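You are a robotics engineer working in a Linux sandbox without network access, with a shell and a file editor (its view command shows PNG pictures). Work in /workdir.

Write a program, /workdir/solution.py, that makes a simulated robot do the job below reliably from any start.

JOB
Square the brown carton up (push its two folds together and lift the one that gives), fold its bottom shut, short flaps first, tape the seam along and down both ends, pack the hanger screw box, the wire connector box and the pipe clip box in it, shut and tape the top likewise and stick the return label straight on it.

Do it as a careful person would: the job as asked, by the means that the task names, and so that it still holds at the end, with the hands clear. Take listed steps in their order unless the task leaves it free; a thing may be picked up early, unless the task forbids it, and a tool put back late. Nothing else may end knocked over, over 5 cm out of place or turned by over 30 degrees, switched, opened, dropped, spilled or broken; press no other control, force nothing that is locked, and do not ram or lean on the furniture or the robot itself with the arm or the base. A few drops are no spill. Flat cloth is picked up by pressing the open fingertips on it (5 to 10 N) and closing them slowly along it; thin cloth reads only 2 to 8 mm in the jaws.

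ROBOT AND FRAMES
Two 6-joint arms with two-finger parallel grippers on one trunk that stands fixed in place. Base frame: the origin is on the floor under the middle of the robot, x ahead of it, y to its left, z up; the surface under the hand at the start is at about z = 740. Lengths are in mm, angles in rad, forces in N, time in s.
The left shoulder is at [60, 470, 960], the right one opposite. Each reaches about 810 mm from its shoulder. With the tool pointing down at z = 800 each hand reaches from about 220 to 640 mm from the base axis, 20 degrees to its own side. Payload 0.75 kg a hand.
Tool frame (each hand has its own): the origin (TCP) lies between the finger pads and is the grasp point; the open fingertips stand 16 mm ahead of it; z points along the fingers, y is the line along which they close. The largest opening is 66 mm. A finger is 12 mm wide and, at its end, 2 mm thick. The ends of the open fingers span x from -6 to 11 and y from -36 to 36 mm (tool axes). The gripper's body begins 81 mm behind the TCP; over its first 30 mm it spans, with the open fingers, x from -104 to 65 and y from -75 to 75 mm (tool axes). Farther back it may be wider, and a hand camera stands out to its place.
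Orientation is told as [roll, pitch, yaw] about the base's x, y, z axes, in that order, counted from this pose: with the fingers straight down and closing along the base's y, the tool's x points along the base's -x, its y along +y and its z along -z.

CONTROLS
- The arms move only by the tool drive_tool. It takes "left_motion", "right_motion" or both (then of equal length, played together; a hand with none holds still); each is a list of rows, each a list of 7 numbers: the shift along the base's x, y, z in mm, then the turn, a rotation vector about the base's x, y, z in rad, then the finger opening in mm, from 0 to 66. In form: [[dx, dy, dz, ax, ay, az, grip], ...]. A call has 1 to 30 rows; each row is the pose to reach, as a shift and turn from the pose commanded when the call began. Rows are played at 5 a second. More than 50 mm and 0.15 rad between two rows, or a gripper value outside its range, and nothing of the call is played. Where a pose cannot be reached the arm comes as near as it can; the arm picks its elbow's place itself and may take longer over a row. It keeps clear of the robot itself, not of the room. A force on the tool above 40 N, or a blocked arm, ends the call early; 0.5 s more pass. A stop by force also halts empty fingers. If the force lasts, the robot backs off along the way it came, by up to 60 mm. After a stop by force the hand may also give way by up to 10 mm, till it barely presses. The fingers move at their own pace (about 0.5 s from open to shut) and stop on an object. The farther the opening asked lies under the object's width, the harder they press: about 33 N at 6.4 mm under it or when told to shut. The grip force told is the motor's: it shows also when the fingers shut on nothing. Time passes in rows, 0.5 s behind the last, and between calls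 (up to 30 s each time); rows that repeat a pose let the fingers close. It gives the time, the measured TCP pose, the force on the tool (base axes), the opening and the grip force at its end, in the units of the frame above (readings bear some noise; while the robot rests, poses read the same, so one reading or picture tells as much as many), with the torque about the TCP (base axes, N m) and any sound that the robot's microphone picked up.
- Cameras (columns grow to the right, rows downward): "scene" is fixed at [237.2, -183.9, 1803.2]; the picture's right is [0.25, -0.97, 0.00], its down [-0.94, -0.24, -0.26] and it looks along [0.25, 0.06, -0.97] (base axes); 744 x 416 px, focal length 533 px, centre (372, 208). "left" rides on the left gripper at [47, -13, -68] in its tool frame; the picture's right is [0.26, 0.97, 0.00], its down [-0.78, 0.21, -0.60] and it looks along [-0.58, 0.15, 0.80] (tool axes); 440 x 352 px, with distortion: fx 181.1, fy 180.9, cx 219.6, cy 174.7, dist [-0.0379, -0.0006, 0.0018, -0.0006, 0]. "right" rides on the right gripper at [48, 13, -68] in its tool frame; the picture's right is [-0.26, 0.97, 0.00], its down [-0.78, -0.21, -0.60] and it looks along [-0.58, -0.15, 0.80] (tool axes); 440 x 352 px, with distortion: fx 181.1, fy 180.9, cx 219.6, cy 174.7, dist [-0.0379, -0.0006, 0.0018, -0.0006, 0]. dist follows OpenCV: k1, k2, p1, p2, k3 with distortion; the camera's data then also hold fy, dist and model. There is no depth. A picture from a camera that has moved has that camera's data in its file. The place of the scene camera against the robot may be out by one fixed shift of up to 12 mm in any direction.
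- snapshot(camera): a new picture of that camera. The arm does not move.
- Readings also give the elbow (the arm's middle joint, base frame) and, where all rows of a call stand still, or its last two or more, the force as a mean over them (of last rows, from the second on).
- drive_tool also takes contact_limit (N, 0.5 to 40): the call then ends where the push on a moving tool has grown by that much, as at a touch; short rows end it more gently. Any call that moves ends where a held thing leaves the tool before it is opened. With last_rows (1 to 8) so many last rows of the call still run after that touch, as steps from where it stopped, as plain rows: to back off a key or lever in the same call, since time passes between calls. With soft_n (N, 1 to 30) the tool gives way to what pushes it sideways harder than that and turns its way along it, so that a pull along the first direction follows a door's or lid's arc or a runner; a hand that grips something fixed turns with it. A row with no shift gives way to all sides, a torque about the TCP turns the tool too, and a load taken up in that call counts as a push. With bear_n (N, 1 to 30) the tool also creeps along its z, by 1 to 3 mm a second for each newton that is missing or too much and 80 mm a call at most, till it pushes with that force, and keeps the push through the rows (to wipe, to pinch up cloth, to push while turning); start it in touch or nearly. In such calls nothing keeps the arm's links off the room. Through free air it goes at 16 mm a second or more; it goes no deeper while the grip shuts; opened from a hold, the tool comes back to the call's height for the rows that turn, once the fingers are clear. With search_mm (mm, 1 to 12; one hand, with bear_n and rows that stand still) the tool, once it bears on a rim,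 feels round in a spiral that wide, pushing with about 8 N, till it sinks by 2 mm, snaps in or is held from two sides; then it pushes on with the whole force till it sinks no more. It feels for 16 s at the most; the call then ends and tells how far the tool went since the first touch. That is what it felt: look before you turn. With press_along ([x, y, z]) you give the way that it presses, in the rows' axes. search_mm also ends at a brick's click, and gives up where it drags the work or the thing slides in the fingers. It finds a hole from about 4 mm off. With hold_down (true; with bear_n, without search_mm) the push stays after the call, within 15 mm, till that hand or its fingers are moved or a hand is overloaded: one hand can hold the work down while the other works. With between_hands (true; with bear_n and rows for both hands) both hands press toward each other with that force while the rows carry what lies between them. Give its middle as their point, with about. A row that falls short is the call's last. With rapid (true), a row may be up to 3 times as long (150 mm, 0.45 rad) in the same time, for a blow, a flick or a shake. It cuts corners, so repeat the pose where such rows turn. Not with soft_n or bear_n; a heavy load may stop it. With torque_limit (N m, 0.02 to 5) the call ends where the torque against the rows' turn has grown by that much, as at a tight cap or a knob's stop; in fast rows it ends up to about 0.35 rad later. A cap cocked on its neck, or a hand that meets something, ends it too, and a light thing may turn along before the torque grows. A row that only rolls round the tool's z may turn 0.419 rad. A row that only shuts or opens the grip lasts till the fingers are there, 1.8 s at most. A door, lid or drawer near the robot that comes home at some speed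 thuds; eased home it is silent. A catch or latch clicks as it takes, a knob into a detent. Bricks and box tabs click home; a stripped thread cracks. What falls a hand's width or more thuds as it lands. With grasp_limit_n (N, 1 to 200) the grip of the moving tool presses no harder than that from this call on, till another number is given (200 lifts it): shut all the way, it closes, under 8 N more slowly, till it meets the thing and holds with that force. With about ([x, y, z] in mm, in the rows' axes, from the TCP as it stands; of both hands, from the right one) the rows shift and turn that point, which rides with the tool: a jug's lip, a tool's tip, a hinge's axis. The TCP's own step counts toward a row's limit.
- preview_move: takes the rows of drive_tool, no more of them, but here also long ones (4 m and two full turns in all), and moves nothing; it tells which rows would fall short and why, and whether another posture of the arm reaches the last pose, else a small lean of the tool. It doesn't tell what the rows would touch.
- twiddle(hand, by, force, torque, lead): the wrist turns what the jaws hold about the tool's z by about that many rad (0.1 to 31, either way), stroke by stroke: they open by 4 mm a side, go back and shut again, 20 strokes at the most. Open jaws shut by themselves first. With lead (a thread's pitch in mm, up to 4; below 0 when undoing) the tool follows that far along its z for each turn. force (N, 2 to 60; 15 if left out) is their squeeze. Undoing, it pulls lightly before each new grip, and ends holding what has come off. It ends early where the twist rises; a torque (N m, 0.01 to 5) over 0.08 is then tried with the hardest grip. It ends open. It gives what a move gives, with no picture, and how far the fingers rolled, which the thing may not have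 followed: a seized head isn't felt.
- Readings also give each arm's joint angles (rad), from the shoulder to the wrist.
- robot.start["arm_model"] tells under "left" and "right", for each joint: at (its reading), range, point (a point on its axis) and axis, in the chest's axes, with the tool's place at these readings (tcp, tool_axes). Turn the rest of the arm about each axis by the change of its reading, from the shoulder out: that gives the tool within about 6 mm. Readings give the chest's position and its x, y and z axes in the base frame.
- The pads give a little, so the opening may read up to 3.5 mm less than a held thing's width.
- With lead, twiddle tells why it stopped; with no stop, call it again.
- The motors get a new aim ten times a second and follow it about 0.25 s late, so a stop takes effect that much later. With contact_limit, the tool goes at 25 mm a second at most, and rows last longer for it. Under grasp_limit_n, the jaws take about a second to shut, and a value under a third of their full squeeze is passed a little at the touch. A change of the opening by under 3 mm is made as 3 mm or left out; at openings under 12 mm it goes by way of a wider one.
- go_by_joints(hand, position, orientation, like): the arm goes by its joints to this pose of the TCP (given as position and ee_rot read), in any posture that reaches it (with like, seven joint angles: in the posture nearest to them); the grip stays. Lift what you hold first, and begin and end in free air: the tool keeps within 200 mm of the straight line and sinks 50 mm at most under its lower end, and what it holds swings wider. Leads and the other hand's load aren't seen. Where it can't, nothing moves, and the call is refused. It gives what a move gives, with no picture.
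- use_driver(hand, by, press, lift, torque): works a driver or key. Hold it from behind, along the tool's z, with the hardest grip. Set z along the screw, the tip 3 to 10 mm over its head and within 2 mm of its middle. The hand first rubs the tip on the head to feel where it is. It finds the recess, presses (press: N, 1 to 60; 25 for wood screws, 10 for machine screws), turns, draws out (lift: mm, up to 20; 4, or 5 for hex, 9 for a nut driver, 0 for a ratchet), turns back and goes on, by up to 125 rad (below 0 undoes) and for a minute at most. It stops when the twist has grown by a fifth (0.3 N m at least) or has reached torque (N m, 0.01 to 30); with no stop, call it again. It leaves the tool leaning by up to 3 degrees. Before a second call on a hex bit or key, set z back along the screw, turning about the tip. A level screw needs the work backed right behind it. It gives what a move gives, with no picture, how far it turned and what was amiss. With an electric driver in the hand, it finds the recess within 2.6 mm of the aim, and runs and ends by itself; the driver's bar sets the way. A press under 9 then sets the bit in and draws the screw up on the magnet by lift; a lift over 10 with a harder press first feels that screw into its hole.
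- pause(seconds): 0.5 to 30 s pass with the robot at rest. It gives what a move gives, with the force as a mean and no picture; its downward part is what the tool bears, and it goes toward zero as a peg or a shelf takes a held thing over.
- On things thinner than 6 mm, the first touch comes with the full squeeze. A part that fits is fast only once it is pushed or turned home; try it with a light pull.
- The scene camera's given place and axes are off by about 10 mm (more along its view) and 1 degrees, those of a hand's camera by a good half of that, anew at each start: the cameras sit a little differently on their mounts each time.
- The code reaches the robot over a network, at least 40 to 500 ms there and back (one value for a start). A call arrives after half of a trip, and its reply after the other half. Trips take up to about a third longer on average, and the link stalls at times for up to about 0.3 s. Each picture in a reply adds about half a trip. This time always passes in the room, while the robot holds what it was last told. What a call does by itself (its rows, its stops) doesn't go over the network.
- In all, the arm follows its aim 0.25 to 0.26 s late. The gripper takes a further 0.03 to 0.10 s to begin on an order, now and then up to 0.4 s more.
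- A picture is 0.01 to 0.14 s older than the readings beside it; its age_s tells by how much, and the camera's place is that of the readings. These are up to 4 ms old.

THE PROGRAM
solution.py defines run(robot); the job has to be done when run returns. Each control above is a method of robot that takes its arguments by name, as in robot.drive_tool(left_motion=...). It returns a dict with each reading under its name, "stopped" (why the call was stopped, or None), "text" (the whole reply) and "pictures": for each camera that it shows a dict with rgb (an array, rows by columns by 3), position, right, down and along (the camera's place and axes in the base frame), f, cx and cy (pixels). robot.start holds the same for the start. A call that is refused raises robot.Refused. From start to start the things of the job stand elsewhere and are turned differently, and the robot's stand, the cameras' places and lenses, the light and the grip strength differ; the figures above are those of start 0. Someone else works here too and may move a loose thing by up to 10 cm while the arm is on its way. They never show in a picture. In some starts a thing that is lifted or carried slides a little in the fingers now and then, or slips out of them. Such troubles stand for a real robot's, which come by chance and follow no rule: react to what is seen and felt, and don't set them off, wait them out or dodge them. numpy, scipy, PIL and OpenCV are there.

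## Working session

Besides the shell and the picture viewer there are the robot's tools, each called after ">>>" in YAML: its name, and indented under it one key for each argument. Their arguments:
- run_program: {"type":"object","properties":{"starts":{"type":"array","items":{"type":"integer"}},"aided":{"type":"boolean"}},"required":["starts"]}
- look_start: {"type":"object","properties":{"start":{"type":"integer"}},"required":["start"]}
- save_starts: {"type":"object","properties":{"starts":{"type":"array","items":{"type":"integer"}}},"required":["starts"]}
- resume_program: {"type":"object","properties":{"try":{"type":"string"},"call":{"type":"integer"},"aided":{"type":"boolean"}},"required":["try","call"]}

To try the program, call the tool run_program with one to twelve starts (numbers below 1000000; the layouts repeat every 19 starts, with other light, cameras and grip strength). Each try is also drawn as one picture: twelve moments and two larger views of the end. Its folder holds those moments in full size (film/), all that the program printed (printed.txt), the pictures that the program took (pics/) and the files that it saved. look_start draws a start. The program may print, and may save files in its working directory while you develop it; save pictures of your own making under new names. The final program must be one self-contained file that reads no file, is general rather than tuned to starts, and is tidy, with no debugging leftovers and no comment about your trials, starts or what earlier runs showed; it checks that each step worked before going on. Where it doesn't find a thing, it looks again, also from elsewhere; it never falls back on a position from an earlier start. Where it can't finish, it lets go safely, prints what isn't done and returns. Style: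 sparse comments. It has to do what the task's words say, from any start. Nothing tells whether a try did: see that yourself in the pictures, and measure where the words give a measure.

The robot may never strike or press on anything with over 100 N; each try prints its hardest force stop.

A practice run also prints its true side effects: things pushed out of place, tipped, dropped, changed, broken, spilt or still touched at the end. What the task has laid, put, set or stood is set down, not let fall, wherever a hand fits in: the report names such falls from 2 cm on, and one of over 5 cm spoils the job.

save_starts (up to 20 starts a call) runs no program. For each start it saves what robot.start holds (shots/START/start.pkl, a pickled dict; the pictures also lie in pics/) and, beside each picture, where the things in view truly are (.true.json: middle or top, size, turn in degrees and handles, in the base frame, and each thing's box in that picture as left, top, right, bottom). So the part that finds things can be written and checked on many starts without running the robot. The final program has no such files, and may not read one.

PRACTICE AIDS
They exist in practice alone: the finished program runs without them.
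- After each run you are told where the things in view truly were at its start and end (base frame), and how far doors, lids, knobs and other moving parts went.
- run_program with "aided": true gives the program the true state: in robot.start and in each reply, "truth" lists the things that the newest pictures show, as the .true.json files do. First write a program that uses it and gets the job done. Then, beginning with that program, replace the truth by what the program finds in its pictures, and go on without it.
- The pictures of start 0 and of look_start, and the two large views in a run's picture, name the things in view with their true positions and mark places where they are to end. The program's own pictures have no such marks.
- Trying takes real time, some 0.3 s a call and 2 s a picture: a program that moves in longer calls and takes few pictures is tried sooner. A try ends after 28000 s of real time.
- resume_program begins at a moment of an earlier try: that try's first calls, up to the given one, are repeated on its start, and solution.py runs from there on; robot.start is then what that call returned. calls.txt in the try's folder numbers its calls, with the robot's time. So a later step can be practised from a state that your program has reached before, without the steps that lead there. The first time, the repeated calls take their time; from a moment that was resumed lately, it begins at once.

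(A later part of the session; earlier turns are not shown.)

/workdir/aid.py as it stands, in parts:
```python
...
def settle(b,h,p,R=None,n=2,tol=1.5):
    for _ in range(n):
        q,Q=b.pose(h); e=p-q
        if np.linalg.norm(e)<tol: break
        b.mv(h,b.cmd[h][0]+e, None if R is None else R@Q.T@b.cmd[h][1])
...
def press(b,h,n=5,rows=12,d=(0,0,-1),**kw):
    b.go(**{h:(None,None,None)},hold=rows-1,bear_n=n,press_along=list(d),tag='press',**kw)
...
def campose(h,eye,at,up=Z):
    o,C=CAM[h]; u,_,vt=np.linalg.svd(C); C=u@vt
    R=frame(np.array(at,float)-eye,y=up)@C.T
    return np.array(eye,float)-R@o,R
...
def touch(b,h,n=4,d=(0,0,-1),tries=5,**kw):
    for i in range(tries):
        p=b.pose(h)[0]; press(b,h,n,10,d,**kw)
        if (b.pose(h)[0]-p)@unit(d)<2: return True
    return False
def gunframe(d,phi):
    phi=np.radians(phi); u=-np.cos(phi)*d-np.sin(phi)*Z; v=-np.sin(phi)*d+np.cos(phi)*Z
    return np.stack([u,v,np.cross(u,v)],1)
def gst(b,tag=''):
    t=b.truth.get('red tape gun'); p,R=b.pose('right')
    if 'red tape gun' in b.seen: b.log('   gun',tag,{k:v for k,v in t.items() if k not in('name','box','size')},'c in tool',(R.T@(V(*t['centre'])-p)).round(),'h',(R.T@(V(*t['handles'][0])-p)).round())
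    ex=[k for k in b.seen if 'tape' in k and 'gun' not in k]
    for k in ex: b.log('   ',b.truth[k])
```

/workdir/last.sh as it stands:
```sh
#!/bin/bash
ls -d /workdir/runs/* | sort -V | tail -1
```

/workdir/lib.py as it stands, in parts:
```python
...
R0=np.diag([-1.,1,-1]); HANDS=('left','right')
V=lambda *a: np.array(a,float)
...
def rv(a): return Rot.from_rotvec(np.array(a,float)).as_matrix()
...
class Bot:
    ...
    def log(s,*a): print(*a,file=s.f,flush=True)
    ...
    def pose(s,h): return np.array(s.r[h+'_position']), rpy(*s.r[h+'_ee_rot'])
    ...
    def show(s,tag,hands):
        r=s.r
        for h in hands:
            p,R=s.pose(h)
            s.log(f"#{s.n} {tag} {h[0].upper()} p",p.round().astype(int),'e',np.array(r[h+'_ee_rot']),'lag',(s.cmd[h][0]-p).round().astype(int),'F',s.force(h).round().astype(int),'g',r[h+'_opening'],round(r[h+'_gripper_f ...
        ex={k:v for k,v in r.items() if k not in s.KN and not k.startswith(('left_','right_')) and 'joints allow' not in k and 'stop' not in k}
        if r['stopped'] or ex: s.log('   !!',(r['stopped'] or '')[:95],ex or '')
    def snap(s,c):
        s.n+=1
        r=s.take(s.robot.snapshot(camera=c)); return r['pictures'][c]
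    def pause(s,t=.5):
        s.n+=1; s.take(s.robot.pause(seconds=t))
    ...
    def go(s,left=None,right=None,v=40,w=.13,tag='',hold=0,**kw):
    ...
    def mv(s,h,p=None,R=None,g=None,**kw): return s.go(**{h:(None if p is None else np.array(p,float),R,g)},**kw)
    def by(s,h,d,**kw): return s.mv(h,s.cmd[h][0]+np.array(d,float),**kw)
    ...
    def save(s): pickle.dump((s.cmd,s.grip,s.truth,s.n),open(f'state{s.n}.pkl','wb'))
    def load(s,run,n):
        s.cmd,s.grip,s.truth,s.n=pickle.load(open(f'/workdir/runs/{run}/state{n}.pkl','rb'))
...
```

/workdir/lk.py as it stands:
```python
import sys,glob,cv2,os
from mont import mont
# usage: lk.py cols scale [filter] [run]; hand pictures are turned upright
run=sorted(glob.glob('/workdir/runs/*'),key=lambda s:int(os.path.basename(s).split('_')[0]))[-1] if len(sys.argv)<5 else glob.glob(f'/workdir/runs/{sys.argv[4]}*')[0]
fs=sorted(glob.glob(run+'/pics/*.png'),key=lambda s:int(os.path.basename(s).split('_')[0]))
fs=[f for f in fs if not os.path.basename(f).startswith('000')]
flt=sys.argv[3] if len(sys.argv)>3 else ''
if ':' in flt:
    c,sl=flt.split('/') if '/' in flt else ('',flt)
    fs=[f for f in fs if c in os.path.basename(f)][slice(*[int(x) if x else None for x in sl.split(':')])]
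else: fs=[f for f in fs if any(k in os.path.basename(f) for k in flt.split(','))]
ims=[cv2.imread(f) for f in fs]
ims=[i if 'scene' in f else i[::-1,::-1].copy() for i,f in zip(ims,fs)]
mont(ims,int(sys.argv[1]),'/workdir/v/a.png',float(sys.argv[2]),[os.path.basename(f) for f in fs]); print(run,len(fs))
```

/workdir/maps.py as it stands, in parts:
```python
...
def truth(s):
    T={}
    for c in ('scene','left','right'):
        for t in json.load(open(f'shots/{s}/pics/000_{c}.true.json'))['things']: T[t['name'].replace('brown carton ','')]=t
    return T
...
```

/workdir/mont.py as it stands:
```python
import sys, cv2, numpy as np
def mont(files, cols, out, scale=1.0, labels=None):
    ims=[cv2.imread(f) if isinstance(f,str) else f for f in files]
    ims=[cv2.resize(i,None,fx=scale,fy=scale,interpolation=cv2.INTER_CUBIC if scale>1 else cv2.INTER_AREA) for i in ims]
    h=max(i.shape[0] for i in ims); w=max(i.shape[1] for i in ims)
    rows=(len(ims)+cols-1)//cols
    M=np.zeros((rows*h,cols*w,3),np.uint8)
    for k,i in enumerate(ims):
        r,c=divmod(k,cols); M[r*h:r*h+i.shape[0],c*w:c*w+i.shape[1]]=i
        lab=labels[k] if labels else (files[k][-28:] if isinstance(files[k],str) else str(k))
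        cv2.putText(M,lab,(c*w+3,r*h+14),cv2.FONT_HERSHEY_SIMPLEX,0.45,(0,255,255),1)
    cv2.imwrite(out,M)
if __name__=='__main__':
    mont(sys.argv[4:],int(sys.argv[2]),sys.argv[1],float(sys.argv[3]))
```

View /workdir/runs/017_start12/film.png

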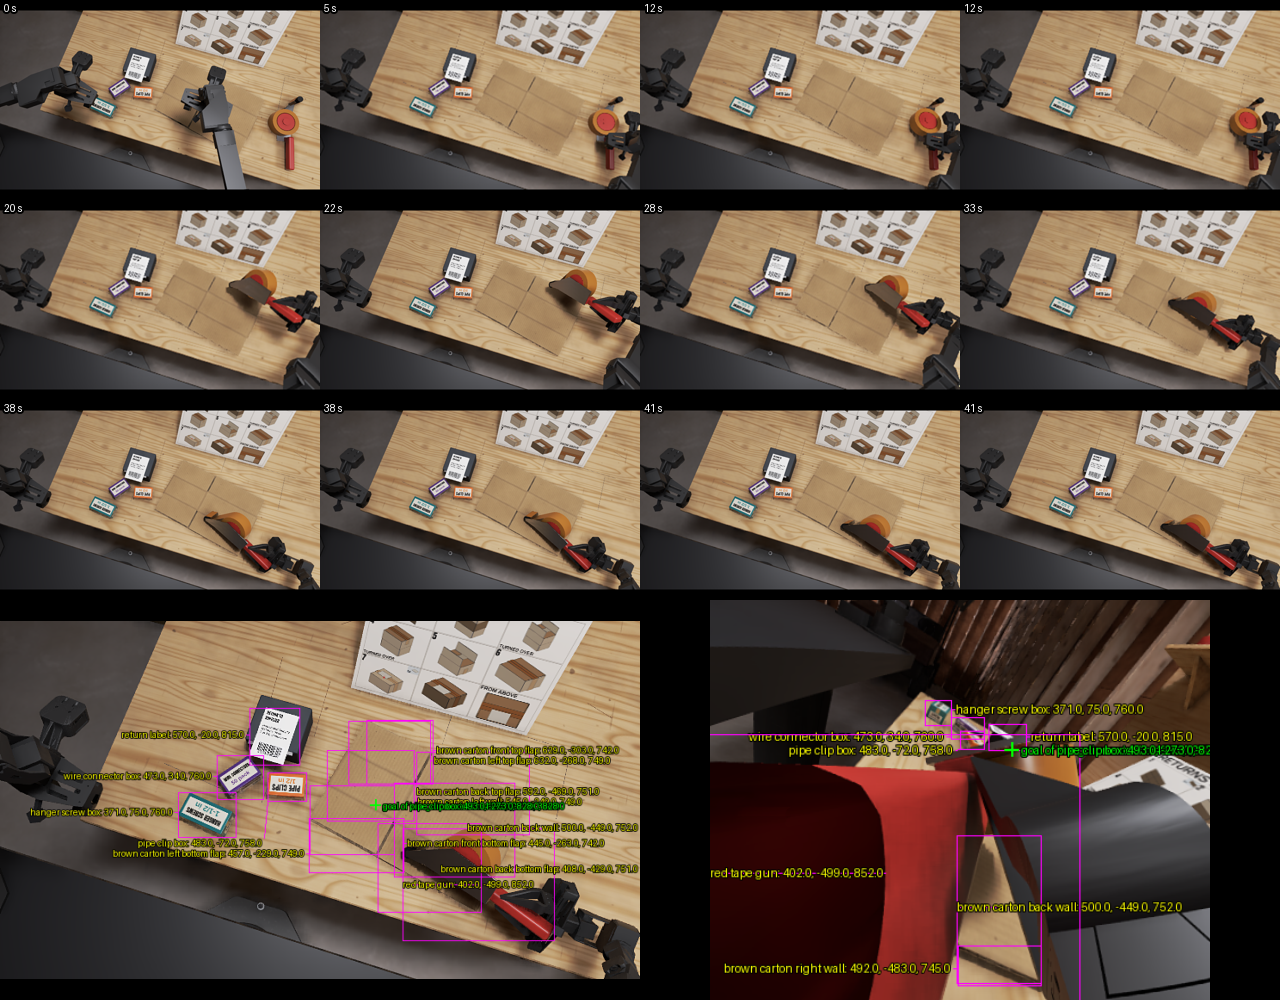

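```bash
cd /workdir; cat > exp.py <<'E'
from aid import *
def run(robot):
    b=Bot(robot); h='right'
    t=b.truth['red tape gun']; yaw=np.radians(t['yaw']); G=rv(Z*yaw); u=G[:,0]
    c=V(*t['handles'][0])-7*u-2*Z; R=G@R0
    b.go(right=[(c+V(0,0,200),R,50),(c+V(0,0,50),R,50)],left=(V(300,200,1050),R0)); b.snap('right'); gst(b)
    settle(b,h,c+V(0,0,50),R); b.by(h,[0,0,-50],v=15); b.mv(h,g=0,hold=4); gst(b)
    nose=c+240*u
    for a0,a1 in ((0,30),(30,60),(60,85)):
        b.go(right=[(nose-240*np.cos(a)*u+(240*np.sin(a)+10)*Z,R) for a in np.radians(np.linspace(a0,a1,8)[1:])]); gst(b)
    b.by(h,[0,0,40],v=10); b.pause(1); b.show('',[h]); gst(b); b.snap('right'); b.save()
    b.go(right=(V(450,-300,1050),R0),left=campose('left',V(430,-70,960),V(450,-300,990)),v=25); b.snap('left'); gst(b); b.snap('right')
    b.mv(h,grasp_limit_n=10,g=0,hold=8); gst(b); b.mv(h,grasp_limit_n=200,g=0,hold=6); gst(b); b.snap('left');  b.save()
    for a in (20,40,60,80):
        b.mv(h,V(450,-300-2*a,1050),rv(X*np.radians(a))@R0,w=.08); b.pause(1); b.show('',[h]); gst(b)
    b.snap('left'); b.snap('right'); b.snap('scene'); b.save()
E
```

```text
(no output)
```

>>> run_program:
  starts: [12]
  aided: true

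```text
start 12: the program ran to its end; ended at 37 s after 29 calls; force stops 0; side effects: rt gun is still touched; picture: runs/018_start12/film.png
truly, at the start (base frame, mm): hanger screw box middle [371.0, 75.0, 760.0], turned 82.0 degrees; brown carton inside top [493.0, -273.0, 828.0], turned -103.0 degrees; wire connector box middle [473.0, 34.0, 760.0], turned -37.0 degrees; pipe clip box middle [483.0, -72.0, 758.0], turned 103.0 degrees; return label middle [570.0, -20.0, 815.0], turned -90.0 degrees; brown carton front bottom flap middle [445.0, -263.0, 742.0], turned to 0.0 degrees (shut 90.0, open 0.0); brown carton left bottom flap middle [457.0, -229.0, 749.0], turned to 0.0 degrees (shut 90.0, open 0.0); brown carton back bottom flap middle [408.0, -429.0, 752.0], turned to 0.0 degrees (shut 90.0, open 0.0); brown carton left wall middle [545.0, -249.0, 749.0], turned to 2.0 degrees (shut 90.0, open 0.0); brown carton back wall middle [500.0, -449.0, 752.0], turned to 178.0 degrees (shut 90.0, open 0.0); brown carton front top flap middle [629.0, -303.0, 742.0], turned to 0.0 degrees (shut 90.0, open 0.0); brown carton left top flap middle [632.0, -268.0, 749.0], turned to 0.0 degrees (shut 90.0, open 0.0); brown carton back top flap middle [592.0, -469.0, 752.0], turned to 0.0 degrees (shut 90.0, open 0.0); label feeder middle [596.0, -20.0, 777.0], turned -90.0 degrees; red tape gun middle [494.0, -696.0, 769.0], turned 10.0 degrees
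truly, at the end (base frame, mm): hanger screw box middle [371.0, 75.0, 760.0], turned 82.0 degrees; brown carton inside top [493.0, -273.0, 828.0], turned -103.0 degrees; wire connector box middle [473.0, 34.0, 760.0], turned -37.0 degrees; pipe clip box middle [483.0, -72.0, 758.0], turned 103.0 degrees; return label middle [570.0, -20.0, 815.0], turned -90.0 degrees; red tape gun middle [459.0, -345.0, 1042.0], turned 92.0 degrees; brown carton left bottom flap middle [457.0, -229.0, 749.0], turned to 0.0 degrees (shut 90.0, open 0.0); brown carton front bottom flap middle [445.0, -263.0, 742.0], turned to 0.0 degrees (shut 90.0, open 0.0); brown carton left wall middle [545.0, -249.0, 749.0], turned to 2.0 degrees (shut 90.0, open 0.0); label feeder middle [596.0, -20.0, 777.0], turned -90.0 degrees; brown carton back wall middle [500.0, -449.0, 752.0], turned to 178.0 degrees (shut 90.0, open 0.0); brown carton left top flap middle [632.0, -268.0, 749.0], turned to 0.0 degrees (shut 90.0, open 0.0); brown carton back bottom flap middle [408.0, -429.0, 752.0], turned to 0.0 degrees (shut 90.0, open 0.0); brown carton front top flap middle [629.0, -303.0, 742.0], turned to 0.0 degrees (shut 90.0, open 0.0); brown carton back top flap middle [592.0, -469.0, 752.0], turned to 0.0 degrees (shut 90.0, open 0.0)
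truly, parts that move: brown carton front bottom flap turns from 90 (shut) to 0 (open) degrees: 0 at the start, 0 to 0 on the way, 0 at the end; brown carton left bottom flap turns from 90 (shut) to 0 (open) degrees: 0 at the start, 0 to 0 on the way, 0 at the end; brown carton back bottom flap turns from 90 (shut) to 0 (open) degrees: 0 at the start, 0 to 0 on the way, 0 at the end; brown carton left wall turns from 90 (shut) to 0 (open) degrees: 2 at the start, 2 to 2 on the way, 2 at the end; brown carton back wall turns from 90 (shut) to 0 (open) degrees: 178 at the start, 178 to 178 on the way, 178 at the end; brown carton front top flap turns from 90 (shut) to 0 (open) degrees: 0 at the start, 0 to 0 on the way, 0 at the end; brown carton left top flap turns from 90 (shut) to 0 (open) degrees: 0 at the start, 0 to 0 on the way, 0 at the end; brown carton back top flap turns from 90 (shut) to 0 (open) degrees: 0 at the start, 0 to 0 on the way, 0 at the end
```

```bash
cd /workdir; cat $(./last.sh)/log.txt | cut -c1-230; python3 lk.py 4 0.72 right,left
```

```text
#1  L p [ 301  199 1049] e [ 0.01  0.01 -0.  ] lag [-1  1  1] F [ 7 -8  4] g 65.9 0
#1  R p [ 397 -728  823] e [ 0.01 -0.01  0.17] lag [ 1 -2 -6] F [ 1 -1  4] g 49.9 0
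   gun  {'centre': [494.0, -696.0, 769.0], 'yaw': 10.0, 'tilt': 0, 'foot_top_z': [740.0, 798.0], 'handles': [[405.0, -729.0, 769.0]]} c in tool [-101.   14.   55.] h [-7. -3. 54.]
#3  R p [ 396 -729  814] e [0.01 0.01 0.17] lag [ 4 -3 -3] F [-4  3  3] g 49.9 0
#4  R p [ 398 -730  815] e [0.   0.01 0.17] lag [ 4 -3 -1] F [-4  2  2] g 49.9 0
#5  R p [ 401 -732  769] e [-0.01 -0.    0.17] lag [ 1 -1 -5] F [ 2 -2  3] g 49.9 0
#6  R p [ 401 -732  768] e [-0.01 -0.    0.19] lag [ 1 -1 -5] F [ 3 -2  5] g 22.1 28
   gun  {'centre': [494.0, -696.0, 769.0], 'yaw': 9.0, 'tilt': 0, 'foot_top_z': [740.0, 798.0], 'handles': [[405.0, -727.0, 769.0]]} c in tool [-98.  18.  -0.] h [-5.  4. -1.]
#7  R p [ 424 -722  882] e [0.04 0.02 0.17] lag [ 6 -3 15] F [ 2 -2 -9] g 21.9 28
   gun  {'centre': [513.0, -690.0, 836.0], 'yaw': 7.0, 'tilt': 28, 'foot_top_z': [736.0, 935.0], 'handles': [[432.0, -718.0, 877.0]]} c in tool [-94.  15.  45.] h [-9.  3.  5.]
#8  R p [ 514 -708  980] e [0.02 0.01 0.17] lag [ 2 -2  5] F [-15   7  -8] g 21.9 28
   gun  {'centre': [567.0, -680.0, 885.0], 'yaw': 10.0, 'tilt': 62, 'foot_top_z': [733.0, 1036.0], 'handles': [[525.0, -704.0, 967.0]]} c in tool [-57.  16.  95.] h [-11.   1.  13.]
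#9  R p [ 562 -702 1010] e [ 0.01 -0.02  0.17] lag [0 0 0] F [-11   5   2] g 21.8 28
   !!  {'right hand out of reach, approached as far as the arm can': 'row 4 (row 4: the arm is stretched; short by 10.0 mm and 0.0 rad)'}
   gun  {'centre': [595.0, -673.0, 891.0], 'yaw': 11.0, 'tilt': 71, 'foot_top_z': [735.0, 1048.0], 'handles': [[566.0, -696.0, 979.0]]} c in tool [-36.  22. 120.] h [-5.  5. 31.]
#10  R p [ 560 -700 1001] e [0.02 0.01 0.17] lag [0 0 0] F [-11   5  -5] g 21.8 28
   !!  {'right hand out of reach, approached as far as the arm can': 'row 1 (row 1: the arm is stretched; short by 7.0 mm and 0.0 rad)'}
#11  R p [ 560 -700 1002] e [0.02 0.01 0.17] lag [0 0 0] F [-9  4 -5] g 21.8 28
   gun  {'centre': [596.0, -674.0, 897.0], 'yaw': 11.0, 'tilt': 71, 'foot_top_z': [741.0, 1054.0], 'handles': [[568.0, -697.0, 985.0]]} c in tool [-40.  18. 105.] h [-8.  2. 17.]
#13  L p [ 436 -150  963] e [ 0.39 -0.99 -1.96] lag [ 2 -3  6] F [-13  14  -1] g 65.9 0
#13  R p [ 451 -299 1049] e [-0.03  0.01  0.02] lag [-1 -1  1] F [-4 -2 -9] g 21.8 28
   gun  {'centre': [491.0, -290.0, 945.0], 'yaw': -11.0, 'tilt': 72, 'foot_top_z': [787.0, 1102.0], 'handles': [[461.0, -302.0, 1034.0]]} c in tool [-41.  11. 103.] h [-10.  -3.  15.]
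#16  R p [ 452 -299 1051] e [-0.03  0.01  0.01] lag [-2 -1 -1] F [-6 -3 -8] g 21.9 12
   gun  {'centre': [454.0, -288.0, 937.0], 'yaw': -156.0, 'tilt': 94, 'foot_top_z': [780.0, 1095.0], 'handles': [[459.0, -302.0, 1031.0]]} c in tool [ -3.  15. 114.] h [-7. -2. 20.]
#17  R p [ 452 -299 1052] e [-0.03  0.01  0.01] lag [-2 -1 -2] F [-5 -2 -7] g 21.8 28
   gun  {'centre': [454.0, -288.0, 938.0], 'yaw': -157.0, 'tilt': 94, 'foot_top_z': [780.0, 1095.0], 'handles': [[460.0, -302.0, 1031.0]]} c in tool [ -3.  14. 113.] h [-8. -2. 21.]
#19  R p [ 454 -341 1047] e [ 0.3   0.02 -0.01] lag [-4  1  3] F [15  3 -1] g 21.8 27
#20  R p [ 454 -340 1047] e [ 0.31  0.02 -0.  ] lag [-4  0  3] F [13  2 -1] g 21.8 28
   gun  {'centre': [455.0, -290.0, 944.0], 'yaw': 105.0, 'tilt': 96, 'foot_top_z': [777.0, 1112.0], 'handles': [[462.0, -335.0, 1028.0]]} c in tool [ -2.  16. 113.] h [-8. -1. 19.]
#21  R p [ 454 -383 1048] e [ 0.66  0.01 -0.02] lag [-4  3  2] F [10 -1 -3] g 21.8 27
#22  R p [ 453 -382 1049] e [ 0.66  0.01 -0.02] lag [-3  2  1] F [ 9  0 -3] g 21.8 27
   gun  {'centre': [458.0, -299.0, 970.0], 'yaw': 95.0, 'tilt': 96, 'foot_top_z': [809.0, 1132.0], 'handles': [[462.0, -370.0, 1033.0]]} c in tool [ -4.  18. 113.] h [-9.  0. 20.]
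#23  R p [ 452 -421 1055] e [ 1.    0.   -0.02] lag [-2  1 -5] F [ 0  0 -2] g 21.8 28
#24  R p [ 451 -420 1055] e [ 1.01  0.01 -0.02] lag [-1  0 -5] F [-2  1 -1] g 21.8 28
   gun  {'centre': [458.0, -315.0, 1011.0], 'yaw': 93.0, 'tilt': 95, 'foot_top_z': [874.0, 1148.0], 'handles': [[460.0, -403.0, 1046.0]]} c in tool [ -5.  19. 112.] h [-8.  2. 19.]
#25  R p [ 451 -460 1054] e [ 1.36  0.01 -0.02] lag [-1  0 -4] F [ 0  0 -1] g 22.6 29
#26  R p [ 451 -460 1055] e [ 1.36  0.01 -0.02] lag [-1  0 -5] F [-1  1 -2] g 22.6 28
   gun  {'centre': [459.0, -345.0, 1043.0], 'yaw': 92.0, 'tilt': 95, 'foot_top_z': [937.0, 1148.0], 'handles': [[461.0, -440.0, 1052.0]]} c in tool [ -5.  13. 115.] h [-9.  2. 20.]
/workdir/runs/018_start12 7
```

View /workdir/v/a.png

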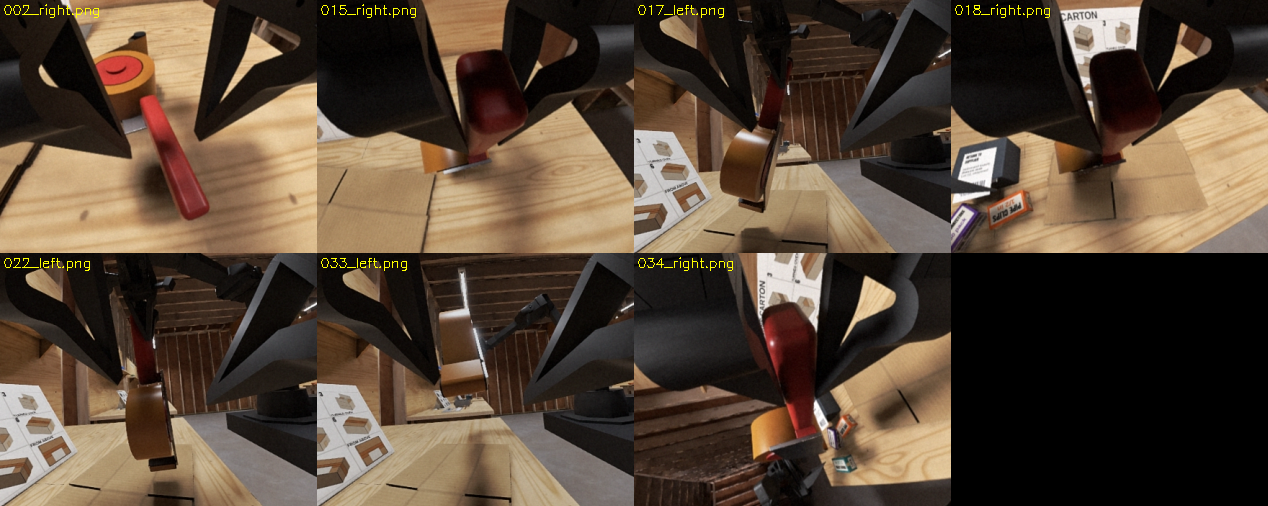

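```bash
cd /workdir; ls runs/018_start12/*.pkl; cat >> aid.py <<'E'
def gp(P,phi,d=-Y,off=V(5,-38,246)):
    G=gunframe(d,phi); R=np.stack([-G[:,2],G[:,1],G[:,0]],1)
    return np.array(P,float)-R@off,R
def gst(b,tag=''):
    t=b.truth.get('red tape gun'); p,R=b.pose('right')
    if 'red tape gun' in b.seen:
        c=V(*t['centre']); hh=V(*t['handles'][0])
        b.log('   gun',tag,'foot',t['foot_top_z'][0],'c',(R.T@(c-p)).round(),'h',(R.T@(hh-p)).round(),'in',b.truth['inside']['top'],b.truth['inside']['yaw'])
    for k in b.seen:
        if 'tape' in k and 'gun' not in k: b.log('   ',b.truth[k])
E
cat > exp.py <<'E'
from aid import *
def run(robot):
    b=Bot(robot); h='right'; b.load('018_start12',18)
    b.go(right=gp([500,-250,800],60),left=campose('left',V(350,-150,850),V(500,-300,770)),v=25); b.snap('left'); gst(b)
    b.go(right=gp([500,-250,775],60),v=10); touch(b,h,3); gst(b); b.snap('left'); b.save()
    for i in range(3):
        b.by(h,[0,-40,0],v=4,bear_n=3,press_along=[0,0,-1]); gst(b); b.snap('left')
    b.snap('scene'); b.save()
    b.by(h,[0,0,40],v=5); gst(b); b.snap('left'); b.snap('scene')
E
```

```text
runs/018_start12/state12.pkl
runs/018_start12/state18.pkl
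runs/018_start12/state29.pkl
```

>>> resume_program:
  try: "018_start12"
  call: 18
  aided: true

```text
start 12: the program ran to its end; ended at 43 s after 16 calls; force stops 0; side effects: rt gun is still touched; picture: runs/019_start12/film.png
truly, at the start (base frame, mm): hanger screw box middle [371.0, 75.0, 760.0], turned 82.0 degrees; brown carton inside top [493.0, -273.0, 828.0], turned -103.0 degrees; wire connector box middle [473.0, 34.0, 760.0], turned -37.0 degrees; pipe clip box middle [483.0, -72.0, 758.0], turned 103.0 degrees; return label middle [570.0, -20.0, 815.0], turned -90.0 degrees; brown carton front bottom flap middle [445.0, -263.0, 742.0], turned to 0.0 degrees (shut 90.0, open 0.0); brown carton left bottom flap middle [457.0, -229.0, 749.0], turned to 0.0 degrees (shut 90.0, open 0.0); brown carton back bottom flap middle [408.0, -429.0, 752.0], turned to 0.0 degrees (shut 90.0, open 0.0); brown carton left wall middle [545.0, -249.0, 749.0], turned to 2.0 degrees (shut 90.0, open 0.0); brown carton back wall middle [500.0, -449.0, 752.0], turned to 178.0 degrees (shut 90.0, open 0.0); brown carton front top flap middle [629.0, -303.0, 742.0], turned to 0.0 degrees (shut 90.0, open 0.0); brown carton left top flap middle [632.0, -268.0, 749.0], turned to 0.0 degrees (shut 90.0, open 0.0); brown carton back top flap middle [592.0, -469.0, 752.0], turned to 0.0 degrees (shut 90.0, open 0.0); label feeder middle [596.0, -20.0, 777.0], turned -90.0 degrees; red tape gun middle [494.0, -696.0, 769.0], turned 10.0 degrees
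truly, at the end (base frame, mm): brown carton middle [537.0, -283.0, 742.0], turned -103.0 degrees; hanger screw box middle [371.0, 75.0, 760.0], turned 82.0 degrees; brown carton inside top [493.0, -273.0, 828.0], turned -103.0 degrees; wire connector box middle [473.0, 34.0, 760.0], turned -37.0 degrees; pipe clip box middle [483.0, -72.0, 758.0], turned 103.0 degrees; return label middle [570.0, -20.0, 815.0], turned -90.0 degrees; red tape gun middle [507.0, -385.0, 927.0], turned 97.0 degrees; brown carton left bottom flap middle [457.0, -229.0, 749.0], turned to 0.0 degrees (shut 90.0, open 0.0); brown carton front bottom flap middle [445.0, -263.0, 742.0], turned to 0.0 degrees (shut 90.0, open 0.0); brown carton left wall middle [545.0, -249.0, 749.0], turned to 2.0 degrees (shut 90.0, open 0.0); brown carton back wall middle [500.0, -449.0, 752.0], turned to 178.0 degrees (shut 90.0, open 0.0); label feeder middle [596.0, -20.0, 777.0], turned -90.0 degrees; brown carton back top flap middle [592.0, -469.0, 752.0], turned to 0.0 degrees (shut 90.0, open 0.0); brown carton left top flap middle [632.0, -268.0, 749.0], turned to 0.0 degrees (shut 90.0, open 0.0); brown carton back bottom flap middle [408.0, -429.0, 752.0], turned to 0.0 degrees (shut 90.0, open 0.0); brown carton front top flap middle [629.0, -303.0, 742.0], turned to 0.0 degrees (shut 90.0, open 0.0)
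truly, parts that move: brown carton front bottom flap turns from 90 (shut) to 0 (open) degrees: 0 at the start, 0 to 0 on the way, 0 at the end; brown carton left bottom flap turns from 90 (shut) to 0 (open) degrees: 0 at the start, 0 to 0 on the way, 0 at the end; brown carton back bottom flap turns from 90 (shut) to 0 (open) degrees: 0 at the start, 0 to 0 on the way, 0 at the end; brown carton left wall turns from 90 (shut) to 0 (open) degrees: 2 at the start, 2 to 2 on the way, 2 at the end; brown carton back wall turns from 90 (shut) to 0 (open) degrees: 178 at the start, 178 to 178 on the way, 178 at the end; brown carton front top flap turns from 90 (shut) to 0 (open) degrees: 0 at the start, 0 to 0 on the way, 0 at the end; brown carton left top flap turns from 90 (shut) to 0 (open) degrees: 0 at the start, 0 to 0 on the way, 0 at the end; brown carton back top flap turns from 90 (shut) to 0 (open) degrees: 0 at the start, 0 to 0 on the way, 0 at the end
```

```bash
cd /workdir; cat $(./last.sh)/log.txt | cut -c1-230; python3 lk.py 3 0.95 left/-6:
```

```text
#19  L p [ 418 -180  899] e [ 0.18 -0.78 -1.43] lag [0 0 0] F [-12  20   8] g 65.9 0
#19  R p [ 483 -324 1045] e [ 0.27 -0.01 -0.01] lag [0 0 0] F [2 0 0] g 21.8 28
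   !!  {'left hand out of reach, approached as far as the arm can': 'row 4 (row 4: joint 2 at its end (1 is at the shoulder); short by 5.0 mm and 0.017 rad)'}
   gun  foot 774.0 c [ -3.  16. 113.] h [-8. -1. 19.] in [493.0, -273.0, 828.0] -103.0
#21  R p [ 504 -341 1008] e [ 0.52  0.   -0.  ] lag [ 1  1 -1] F [ 0 -1  0] g 21.8 28
#22 press R p [ 505 -338  998] e [ 0.53 -0.   -0.  ] lag [ 0 -2  0] F [0 0 3] g 21.8 28
#23 press R p [ 505 -338  998] e [ 0.54 -0.   -0.  ] lag [ 0 -2  0] F [ 0 -1  3] g 21.8 28
   gun  foot 744.0 c [ -2.  17. 113.] h [-8. -1. 19.] in [493.0, -273.0, 828.0] -103.0
#25  R p [ 506 -374  996] e [ 0.54 -0.01  0.  ] lag [-1 -6  0] F [3 2 2] g 21.8 27
   gun  foot 745.0 c [ -3.  19. 113.] h [-8. -0. 19.] in [493.0, -273.0, 828.0] -103.0
#27  R p [ 505 -413  996] e [ 0.55 -0.01  0.  ] lag [ 0 -7  0] F [-5  2  2] g 21.8 28
   gun  foot 747.0 c [ -3.  21. 112.] h [-8.  1. 19.] in [493.0, -273.0, 828.0] -103.0
#29  R p [ 505 -451  988] e [ 0.56 -0.01  0.  ] lag [ 0 -9  0] F [-9  3  0] g 22.2 28
   gun  foot 747.0 c [ -5.  28. 110.] h [-8.  1. 18.] in [493.0, -273.0, 828.0] -103.0
#32  R p [ 504 -458 1014] e [ 0.54  0.02 -0.  ] lag [ 1 -2 13] F [-6  1 -8] g 21.8 28
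   gun  foot 761.0 c [ -5.  18. 113.] h [-8.  1. 19.] in [493.0, -273.0, 828.0] -103.0
/workdir/runs/019_start12 6
```

View /workdir/v/a.png

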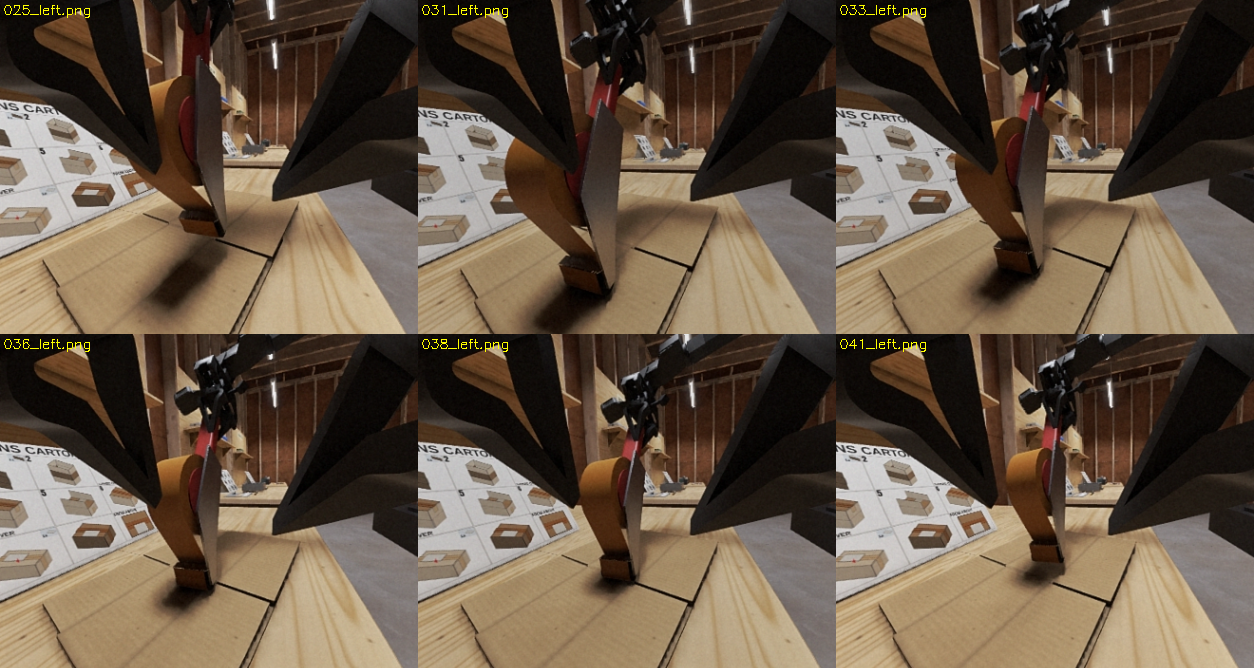

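```bash
cd /workdir; python3 - <<'E'
import cv2
from mont import mont
ims=[]
for f,(x,y) in (('031',(170,270)),('033',(190,250))):
    i=cv2.imread(f'runs/019_start12/pics/{f}_left.png')[::-1,::-1]
    c=i[y-70:y+50,x-60:x+60]
    ims.append((255*(cv2.resize(c,None,fx=5,fy=5,interpolation=cv2.INTER_CUBIC)/255)**.6).astype('uint8'))
mont(ims,2,'v/a.png')
E
```

```text
(no output)
```

View /workdir/v/a.png

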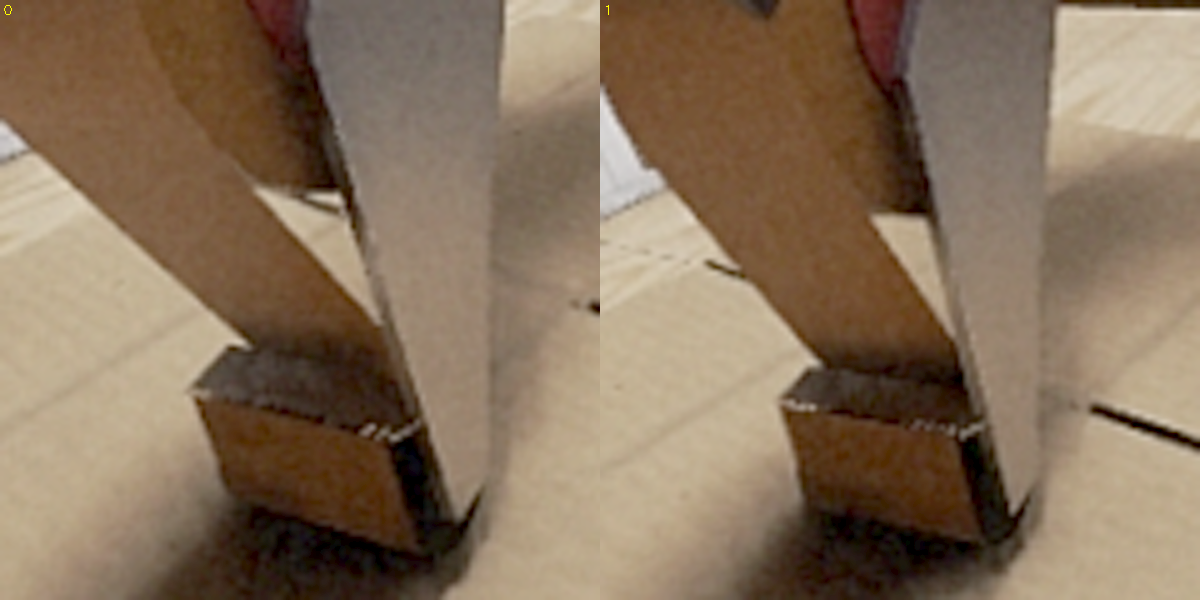

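```bash
cd /workdir; cat >> aid.py <<'E'
def gp(P,phi,d=-Y,off=V(5,-38,246),lean=0):
    G=gunframe(d,phi); R=np.stack([-G[:,2],G[:,1],G[:,0]],1)@rv(Y*np.radians(lean))
    return np.array(P,float)-R@off,R
E
cat > exp.py <<'E'
from aid import *
def run(robot):
    b=Bot(robot); h='right'; b.load('018_start12',18)
    L=campose('left',V(385,-130,895),V(500,-300,770))
    b.go(right=gp([380,-130,900],90,d=X),left=campose('left',V(380,10,900),V(380,-130,880)),v=25); b.snap('left'); gst(b)
    b.go(right=gp([500,-250,830],80,lean=-5),left=L,v=25)
    b.go(right=gp([500,-250,775],80,lean=-5),v=10); touch(b,h,8); gst(b); b.snap('left'); b.save()
    b.by(h,[0,-60,0],v=3,bear_n=8,press_along=[0,0,-1]); gst(b); b.snap('left')
    b.by(h,[0,0,50],v=5); gst(b); b.snap('left')
    b.go(right=gp([500,-330,790],112,lean=-5),v=15); touch(b,h,8); gst(b); b.snap('left')
    b.by(h,[0,-60,0],v=3,bear_n=6,press_along=[0,0,-1]); gst(b); b.snap('left')
    b.by(h,[0,0,50],v=5); gst(b); b.snap('left')
E
```

```text
(no output)
```

>>> resume_program:
  try: "018_start12"
  call: 18
  aided: true

```text
start 12: the program ran to its end; ended at 76 s after 25 calls; force stops 0; side effects: rt gun is still touched; picture: runs/020_start12/film.png
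truly, at the start (base frame, mm): hanger screw box middle [371.0, 75.0, 760.0], turned 82.0 degrees; brown carton inside top [493.0, -273.0, 828.0], turned -103.0 degrees; wire connector box middle [473.0, 34.0, 760.0], turned -37.0 degrees; pipe clip box middle [483.0, -72.0, 758.0], turned 103.0 degrees; return label middle [570.0, -20.0, 815.0], turned -90.0 degrees; brown carton front bottom flap middle [445.0, -263.0, 742.0], turned to 0.0 degrees (shut 90.0, open 0.0); brown carton left bottom flap middle [457.0, -229.0, 749.0], turned to 0.0 degrees (shut 90.0, open 0.0); brown carton back bottom flap middle [408.0, -429.0, 752.0], turned to 0.0 degrees (shut 90.0, open 0.0); brown carton left wall middle [545.0, -249.0, 749.0], turned to 2.0 degrees (shut 90.0, open 0.0); brown carton back wall middle [500.0, -449.0, 752.0], turned to 178.0 degrees (shut 90.0, open 0.0); brown carton front top flap middle [629.0, -303.0, 742.0], turned to 0.0 degrees (shut 90.0, open 0.0); brown carton left top flap middle [632.0, -268.0, 749.0], turned to 0.0 degrees (shut 90.0, open 0.0); brown carton back top flap middle [592.0, -469.0, 752.0], turned to 0.0 degrees (shut 90.0, open 0.0); label feeder middle [596.0, -20.0, 777.0], turned -90.0 degrees; red tape gun middle [494.0, -696.0, 769.0], turned 10.0 degrees
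truly, at the end (base frame, mm): brown carton middle [545.0, -286.0, 742.0], turned -104.0 degrees; hanger screw box middle [371.0, 75.0, 760.0], turned 82.0 degrees; brown carton inside top [502.0, -275.0, 829.0], turned -104.0 degrees; wire connector box middle [473.0, 34.0, 760.0], turned -37.0 degrees; pipe clip box middle [483.0, -72.0, 758.0], turned 103.0 degrees; return label middle [570.0, -20.0, 815.0], turned -90.0 degrees; red tape gun middle [395.0, -275.0, 821.0], turned -169.0 degrees; brown carton left bottom flap middle [467.0, -230.0, 748.0], turned to 0.3 degrees (shut 90.0, open 0.0); brown carton front bottom flap middle [455.0, -263.0, 742.0], turned to 0.0 degrees (shut 90.0, open 0.0); brown carton left wall middle [554.0, -252.0, 749.0], turned to 2.0 degrees (shut 90.0, open 0.0); brown carton left top flap middle [641.0, -274.0, 749.0], turned to 0.0 degrees (shut 90.0, open 0.0); brown carton back bottom flap middle [413.0, -427.0, 751.0], turned to 0.4 degrees (shut 90.0, open 0.0); brown carton front top flap middle [636.0, -309.0, 742.0], turned to 0.0 degrees (shut 90.0, open 0.0); brown carton back wall middle [504.0, -450.0, 752.0], turned to 178.0 degrees (shut 90.0, open 0.0); label feeder middle [596.0, -20.0, 777.0], turned -90.0 degrees; brown carton back top flap middle [595.0, -474.0, 752.0], turned to 0.0 degrees (shut 90.0, open 0.0)
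truly, parts that move: brown carton front bottom flap turns from 90 (shut) to 0 (open) degrees: 0 at the start, 0 to 0 on the way, 0 at the end; brown carton left bottom flap turns from 90 (shut) to 0 (open) degrees: 0 at the start, 0 to 0.3 on the way, 0.3 at the end; brown carton back bottom flap turns from 90 (shut) to 0 (open) degrees: 0 at the start, 0 to 0.4 on the way, 0.4 at the end; brown carton left wall turns from 90 (shut) to 0 (open) degrees: 2 at the start, 2 to 2 on the way, 2 at the end; brown carton back wall turns from 90 (shut) to 0 (open) degrees: 178 at the start, 178 to 178 on the way, 178 at the end; brown carton front top flap turns from 90 (shut) to 0 (open) degrees: 0 at the start, 0 to 0 on the way, 0 at the end; brown carton left top flap turns from 90 (shut) to 0 (open) degrees: 0 at the start, 0 to 0 on the way, 0 at the end; brown carton back top flap turns from 90 (shut) to 0 (open) degrees: 0 at the start, 0 to 0 on the way, 0 at the end
```

```bash
cd /workdir; cat $(./last.sh)/log.txt | cut -c1-200; python3 lk.py 4 0.75 left/-7:
```

```text
#19  L p [379 -69 870] e [ 0.19 -0.74 -1.9 ] lag [ 1 -4 16] F [ 12 -13  -4] g 65.9 0
#19  R p [ 346 -123 1150] e [ 0.   -0.01  1.57] lag [-4 -2 -4] F [-11 -11 -14] g 21.8 27
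   gun  foot 881.0 c [  0.  16. 113.] h [-5. -3. 20.] in [493.0, -273.0, 828.0] -103.0
#21  L p [ 429 -123  866] e [ 0.09 -0.53 -1.44] lag [0 0 0] F [-8 19  5] g 65.9 0
#21  R p [ 436 -206 1100] e [ 0.06 -0.07  0.62] lag [0 0 0] F [12  6  6] g 21.9 28
   !!  {'left hand out of reach, approached as far as the arm can': 'row 8 (row 8: joint 2 at its end (1 is at the shoulder); short by 3.0 mm and 0.017 rad)'}
#22  R p [ 480 -254 1021] e [ 0.16 -0.1  -0.03] lag [ 3 -1  3] F [14  6 -1] g 21.8 28
#23 press R p [ 480 -254  999] e [ 0.18 -0.11 -0.04] lag [ 4 -1  0] F [10  5  7] g 21.8 27
#24 press R p [ 479 -255  992] e [ 0.18 -0.12 -0.04] lag [ 4 -1  0] F [8 2 4] g 21.8 28
#25 press R p [ 478 -255  982] e [ 0.18 -0.12 -0.04] lag [5 0 0] F [4 2 4] g 21.8 28
#26 press R p [ 478 -255  972] e [ 0.18 -0.12 -0.04] lag [5 0 0] F [1 0 5] g 21.8 28
#27 press R p [ 478 -256  960] e [ 0.18 -0.12 -0.04] lag [6 0 0] F [ 1 -1  4] g 21.8 27
   gun  foot 732.0 c [75. 18. 85.] h [ 3. -2. 25.] in [498.0, -274.0, 829.0] -104.0
#29  R p [ 474 -312  903] e [ 0.18 -0.11 -0.04] lag [10 -3  0] F [1 2 1] g 21.8 28
   gun  foot 727.0 c [93. 20. 63.] h [ 8. -2. 24.] in [498.0, -274.0, 829.0] -104.0
#31  R p [ 474 -314  939] e [ 0.17 -0.09 -0.03] lag [ 9 -1 14] F [  2   2 -10] g 21.8 27
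   gun  foot 732.0 c [81. 20. 78.] h [ 5. -1. 25.] in [498.0, -274.0, 829.0] -104.0
#33  R p [ 477 -200 1000] e [-0.38 -0.12  0.03] lag [ 7 -3  4] F [-11 -10  -7] g 21.8 28
#34 press R p [ 477 -201  967] e [-0.39 -0.12  0.03] lag [ 6 -2  0] F [ 4  4 -1] g 21.8 27
#35 press R p [ 478 -202  952] e [-0.39 -0.12  0.05] lag [ 6 -1  0] F [5 5 4] g 22.1 28
#36 press R p [ 478 -203  943] e [-0.39 -0.12  0.06] lag [6 0 0] F [4 3 4] g 22.2 28
#37 press R p [ 478 -203  934] e [-0.39 -0.12  0.06] lag [6 0 0] F [3 3 6] g 22.2 28
#38 press R p [ 479 -204  928] e [-0.39 -0.12  0.05] lag [5 1 0] F [1 1 5] g 22.1 28
   gun  foot 688.0 c [75. 12. 86.] h [ 3. -4. 26.] in [502.0, -275.0, 829.0] -104.0
#40  R p [ 476 -262  862] e [-0.39 -0.11  0.03] lag [ 8 -1  0] F [12  9 -1] g 21.8 28
   gun  foot 706.0 c [100.  21.  43.] h [10. -3. 24.] in [502.0, -275.0, 829.0] -104.0
#42  R p [ 474 -264  903] e [-0.4  -0.1   0.02] lag [ 9  1 10] F [  3   2 -10] g 21.8 28
   gun  foot 691.0 c [87. 20. 72.] h [ 6. -4. 26.] in [502.0, -275.0, 829.0] -104.0
/workdir/runs/020_start12 7
```

View /workdir/v/a.png

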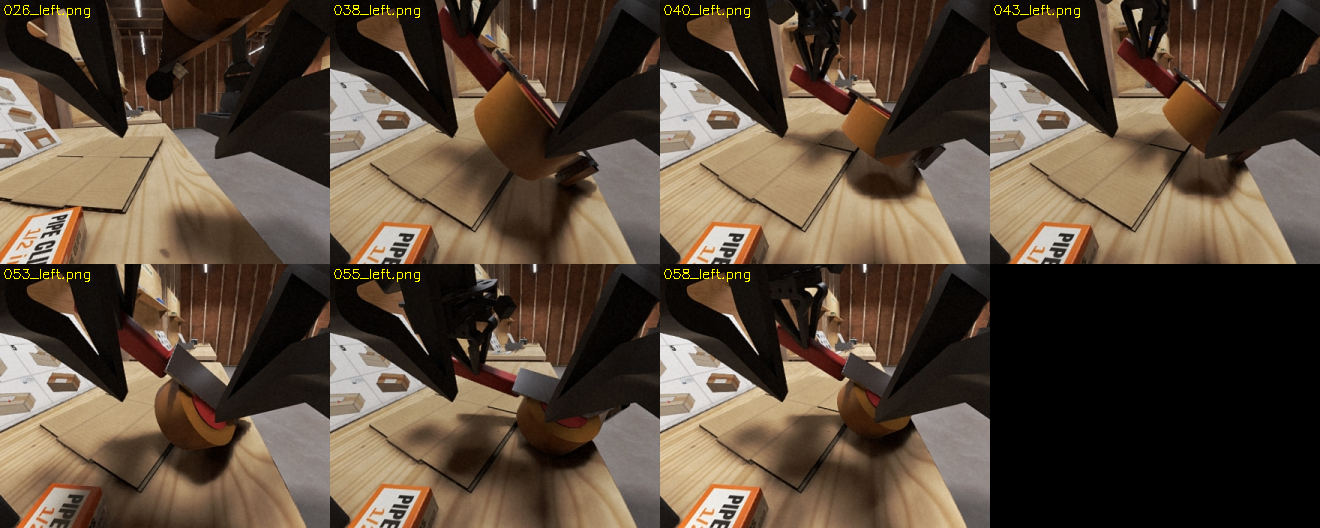

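```bash
cd /workdir; python3 - <<'E'
import cv2
i=cv2.imread(f'runs/020_start12/pics/026_left.png')[::-1,::-1]
c=i[0:160,160:380]
cv2.imwrite('v/b.png',(255*(cv2.resize(c,None,fx=4,fy=4,interpolation=cv2.INTER_CUBIC)/255)**.45).astype('uint8'))
E
cat > exp.py <<'E'
from aid import *
def run(robot):
    b=Bot(robot); h='right'; b.load('018_start12',18)
    b.go(right=gp([520,-270,830],80,lean=-3),left=(V(430,-100,950),None),v=25)
    b.go(left=campose('left',V(385,-100,905),V(500,-330,790)),v=25); gst(b)
    b.go(right=gp([520,-270,775],80,lean=-3),v=10); gst(b); touch(b,h,3); gst(b); b.snap('left')
    for n in (6,10):
        press(b,h,n,10); gst(b)
    b.snap('left'); b.save()
    b.by(h,[0,-60,0],v=3,bear_n=8,press_along=[0,0,-1]); gst(b); b.snap('left')
    b.by(h,[0,0,50],v=5); gst(b); b.snap('left')
    b.go(right=gp([520,-330,790],112,lean=-3),v=15); touch(b,h,3); press(b,h,8,10); gst(b); b.snap('left')
    b.by(h,[0,-60,0],v=3,bear_n=6,press_along=[0,0,-1]); gst(b); b.snap('left')
    b.by(h,[0,0,50],v=5); gst(b); b.snap('left')
E
```

```text
(no output)
```

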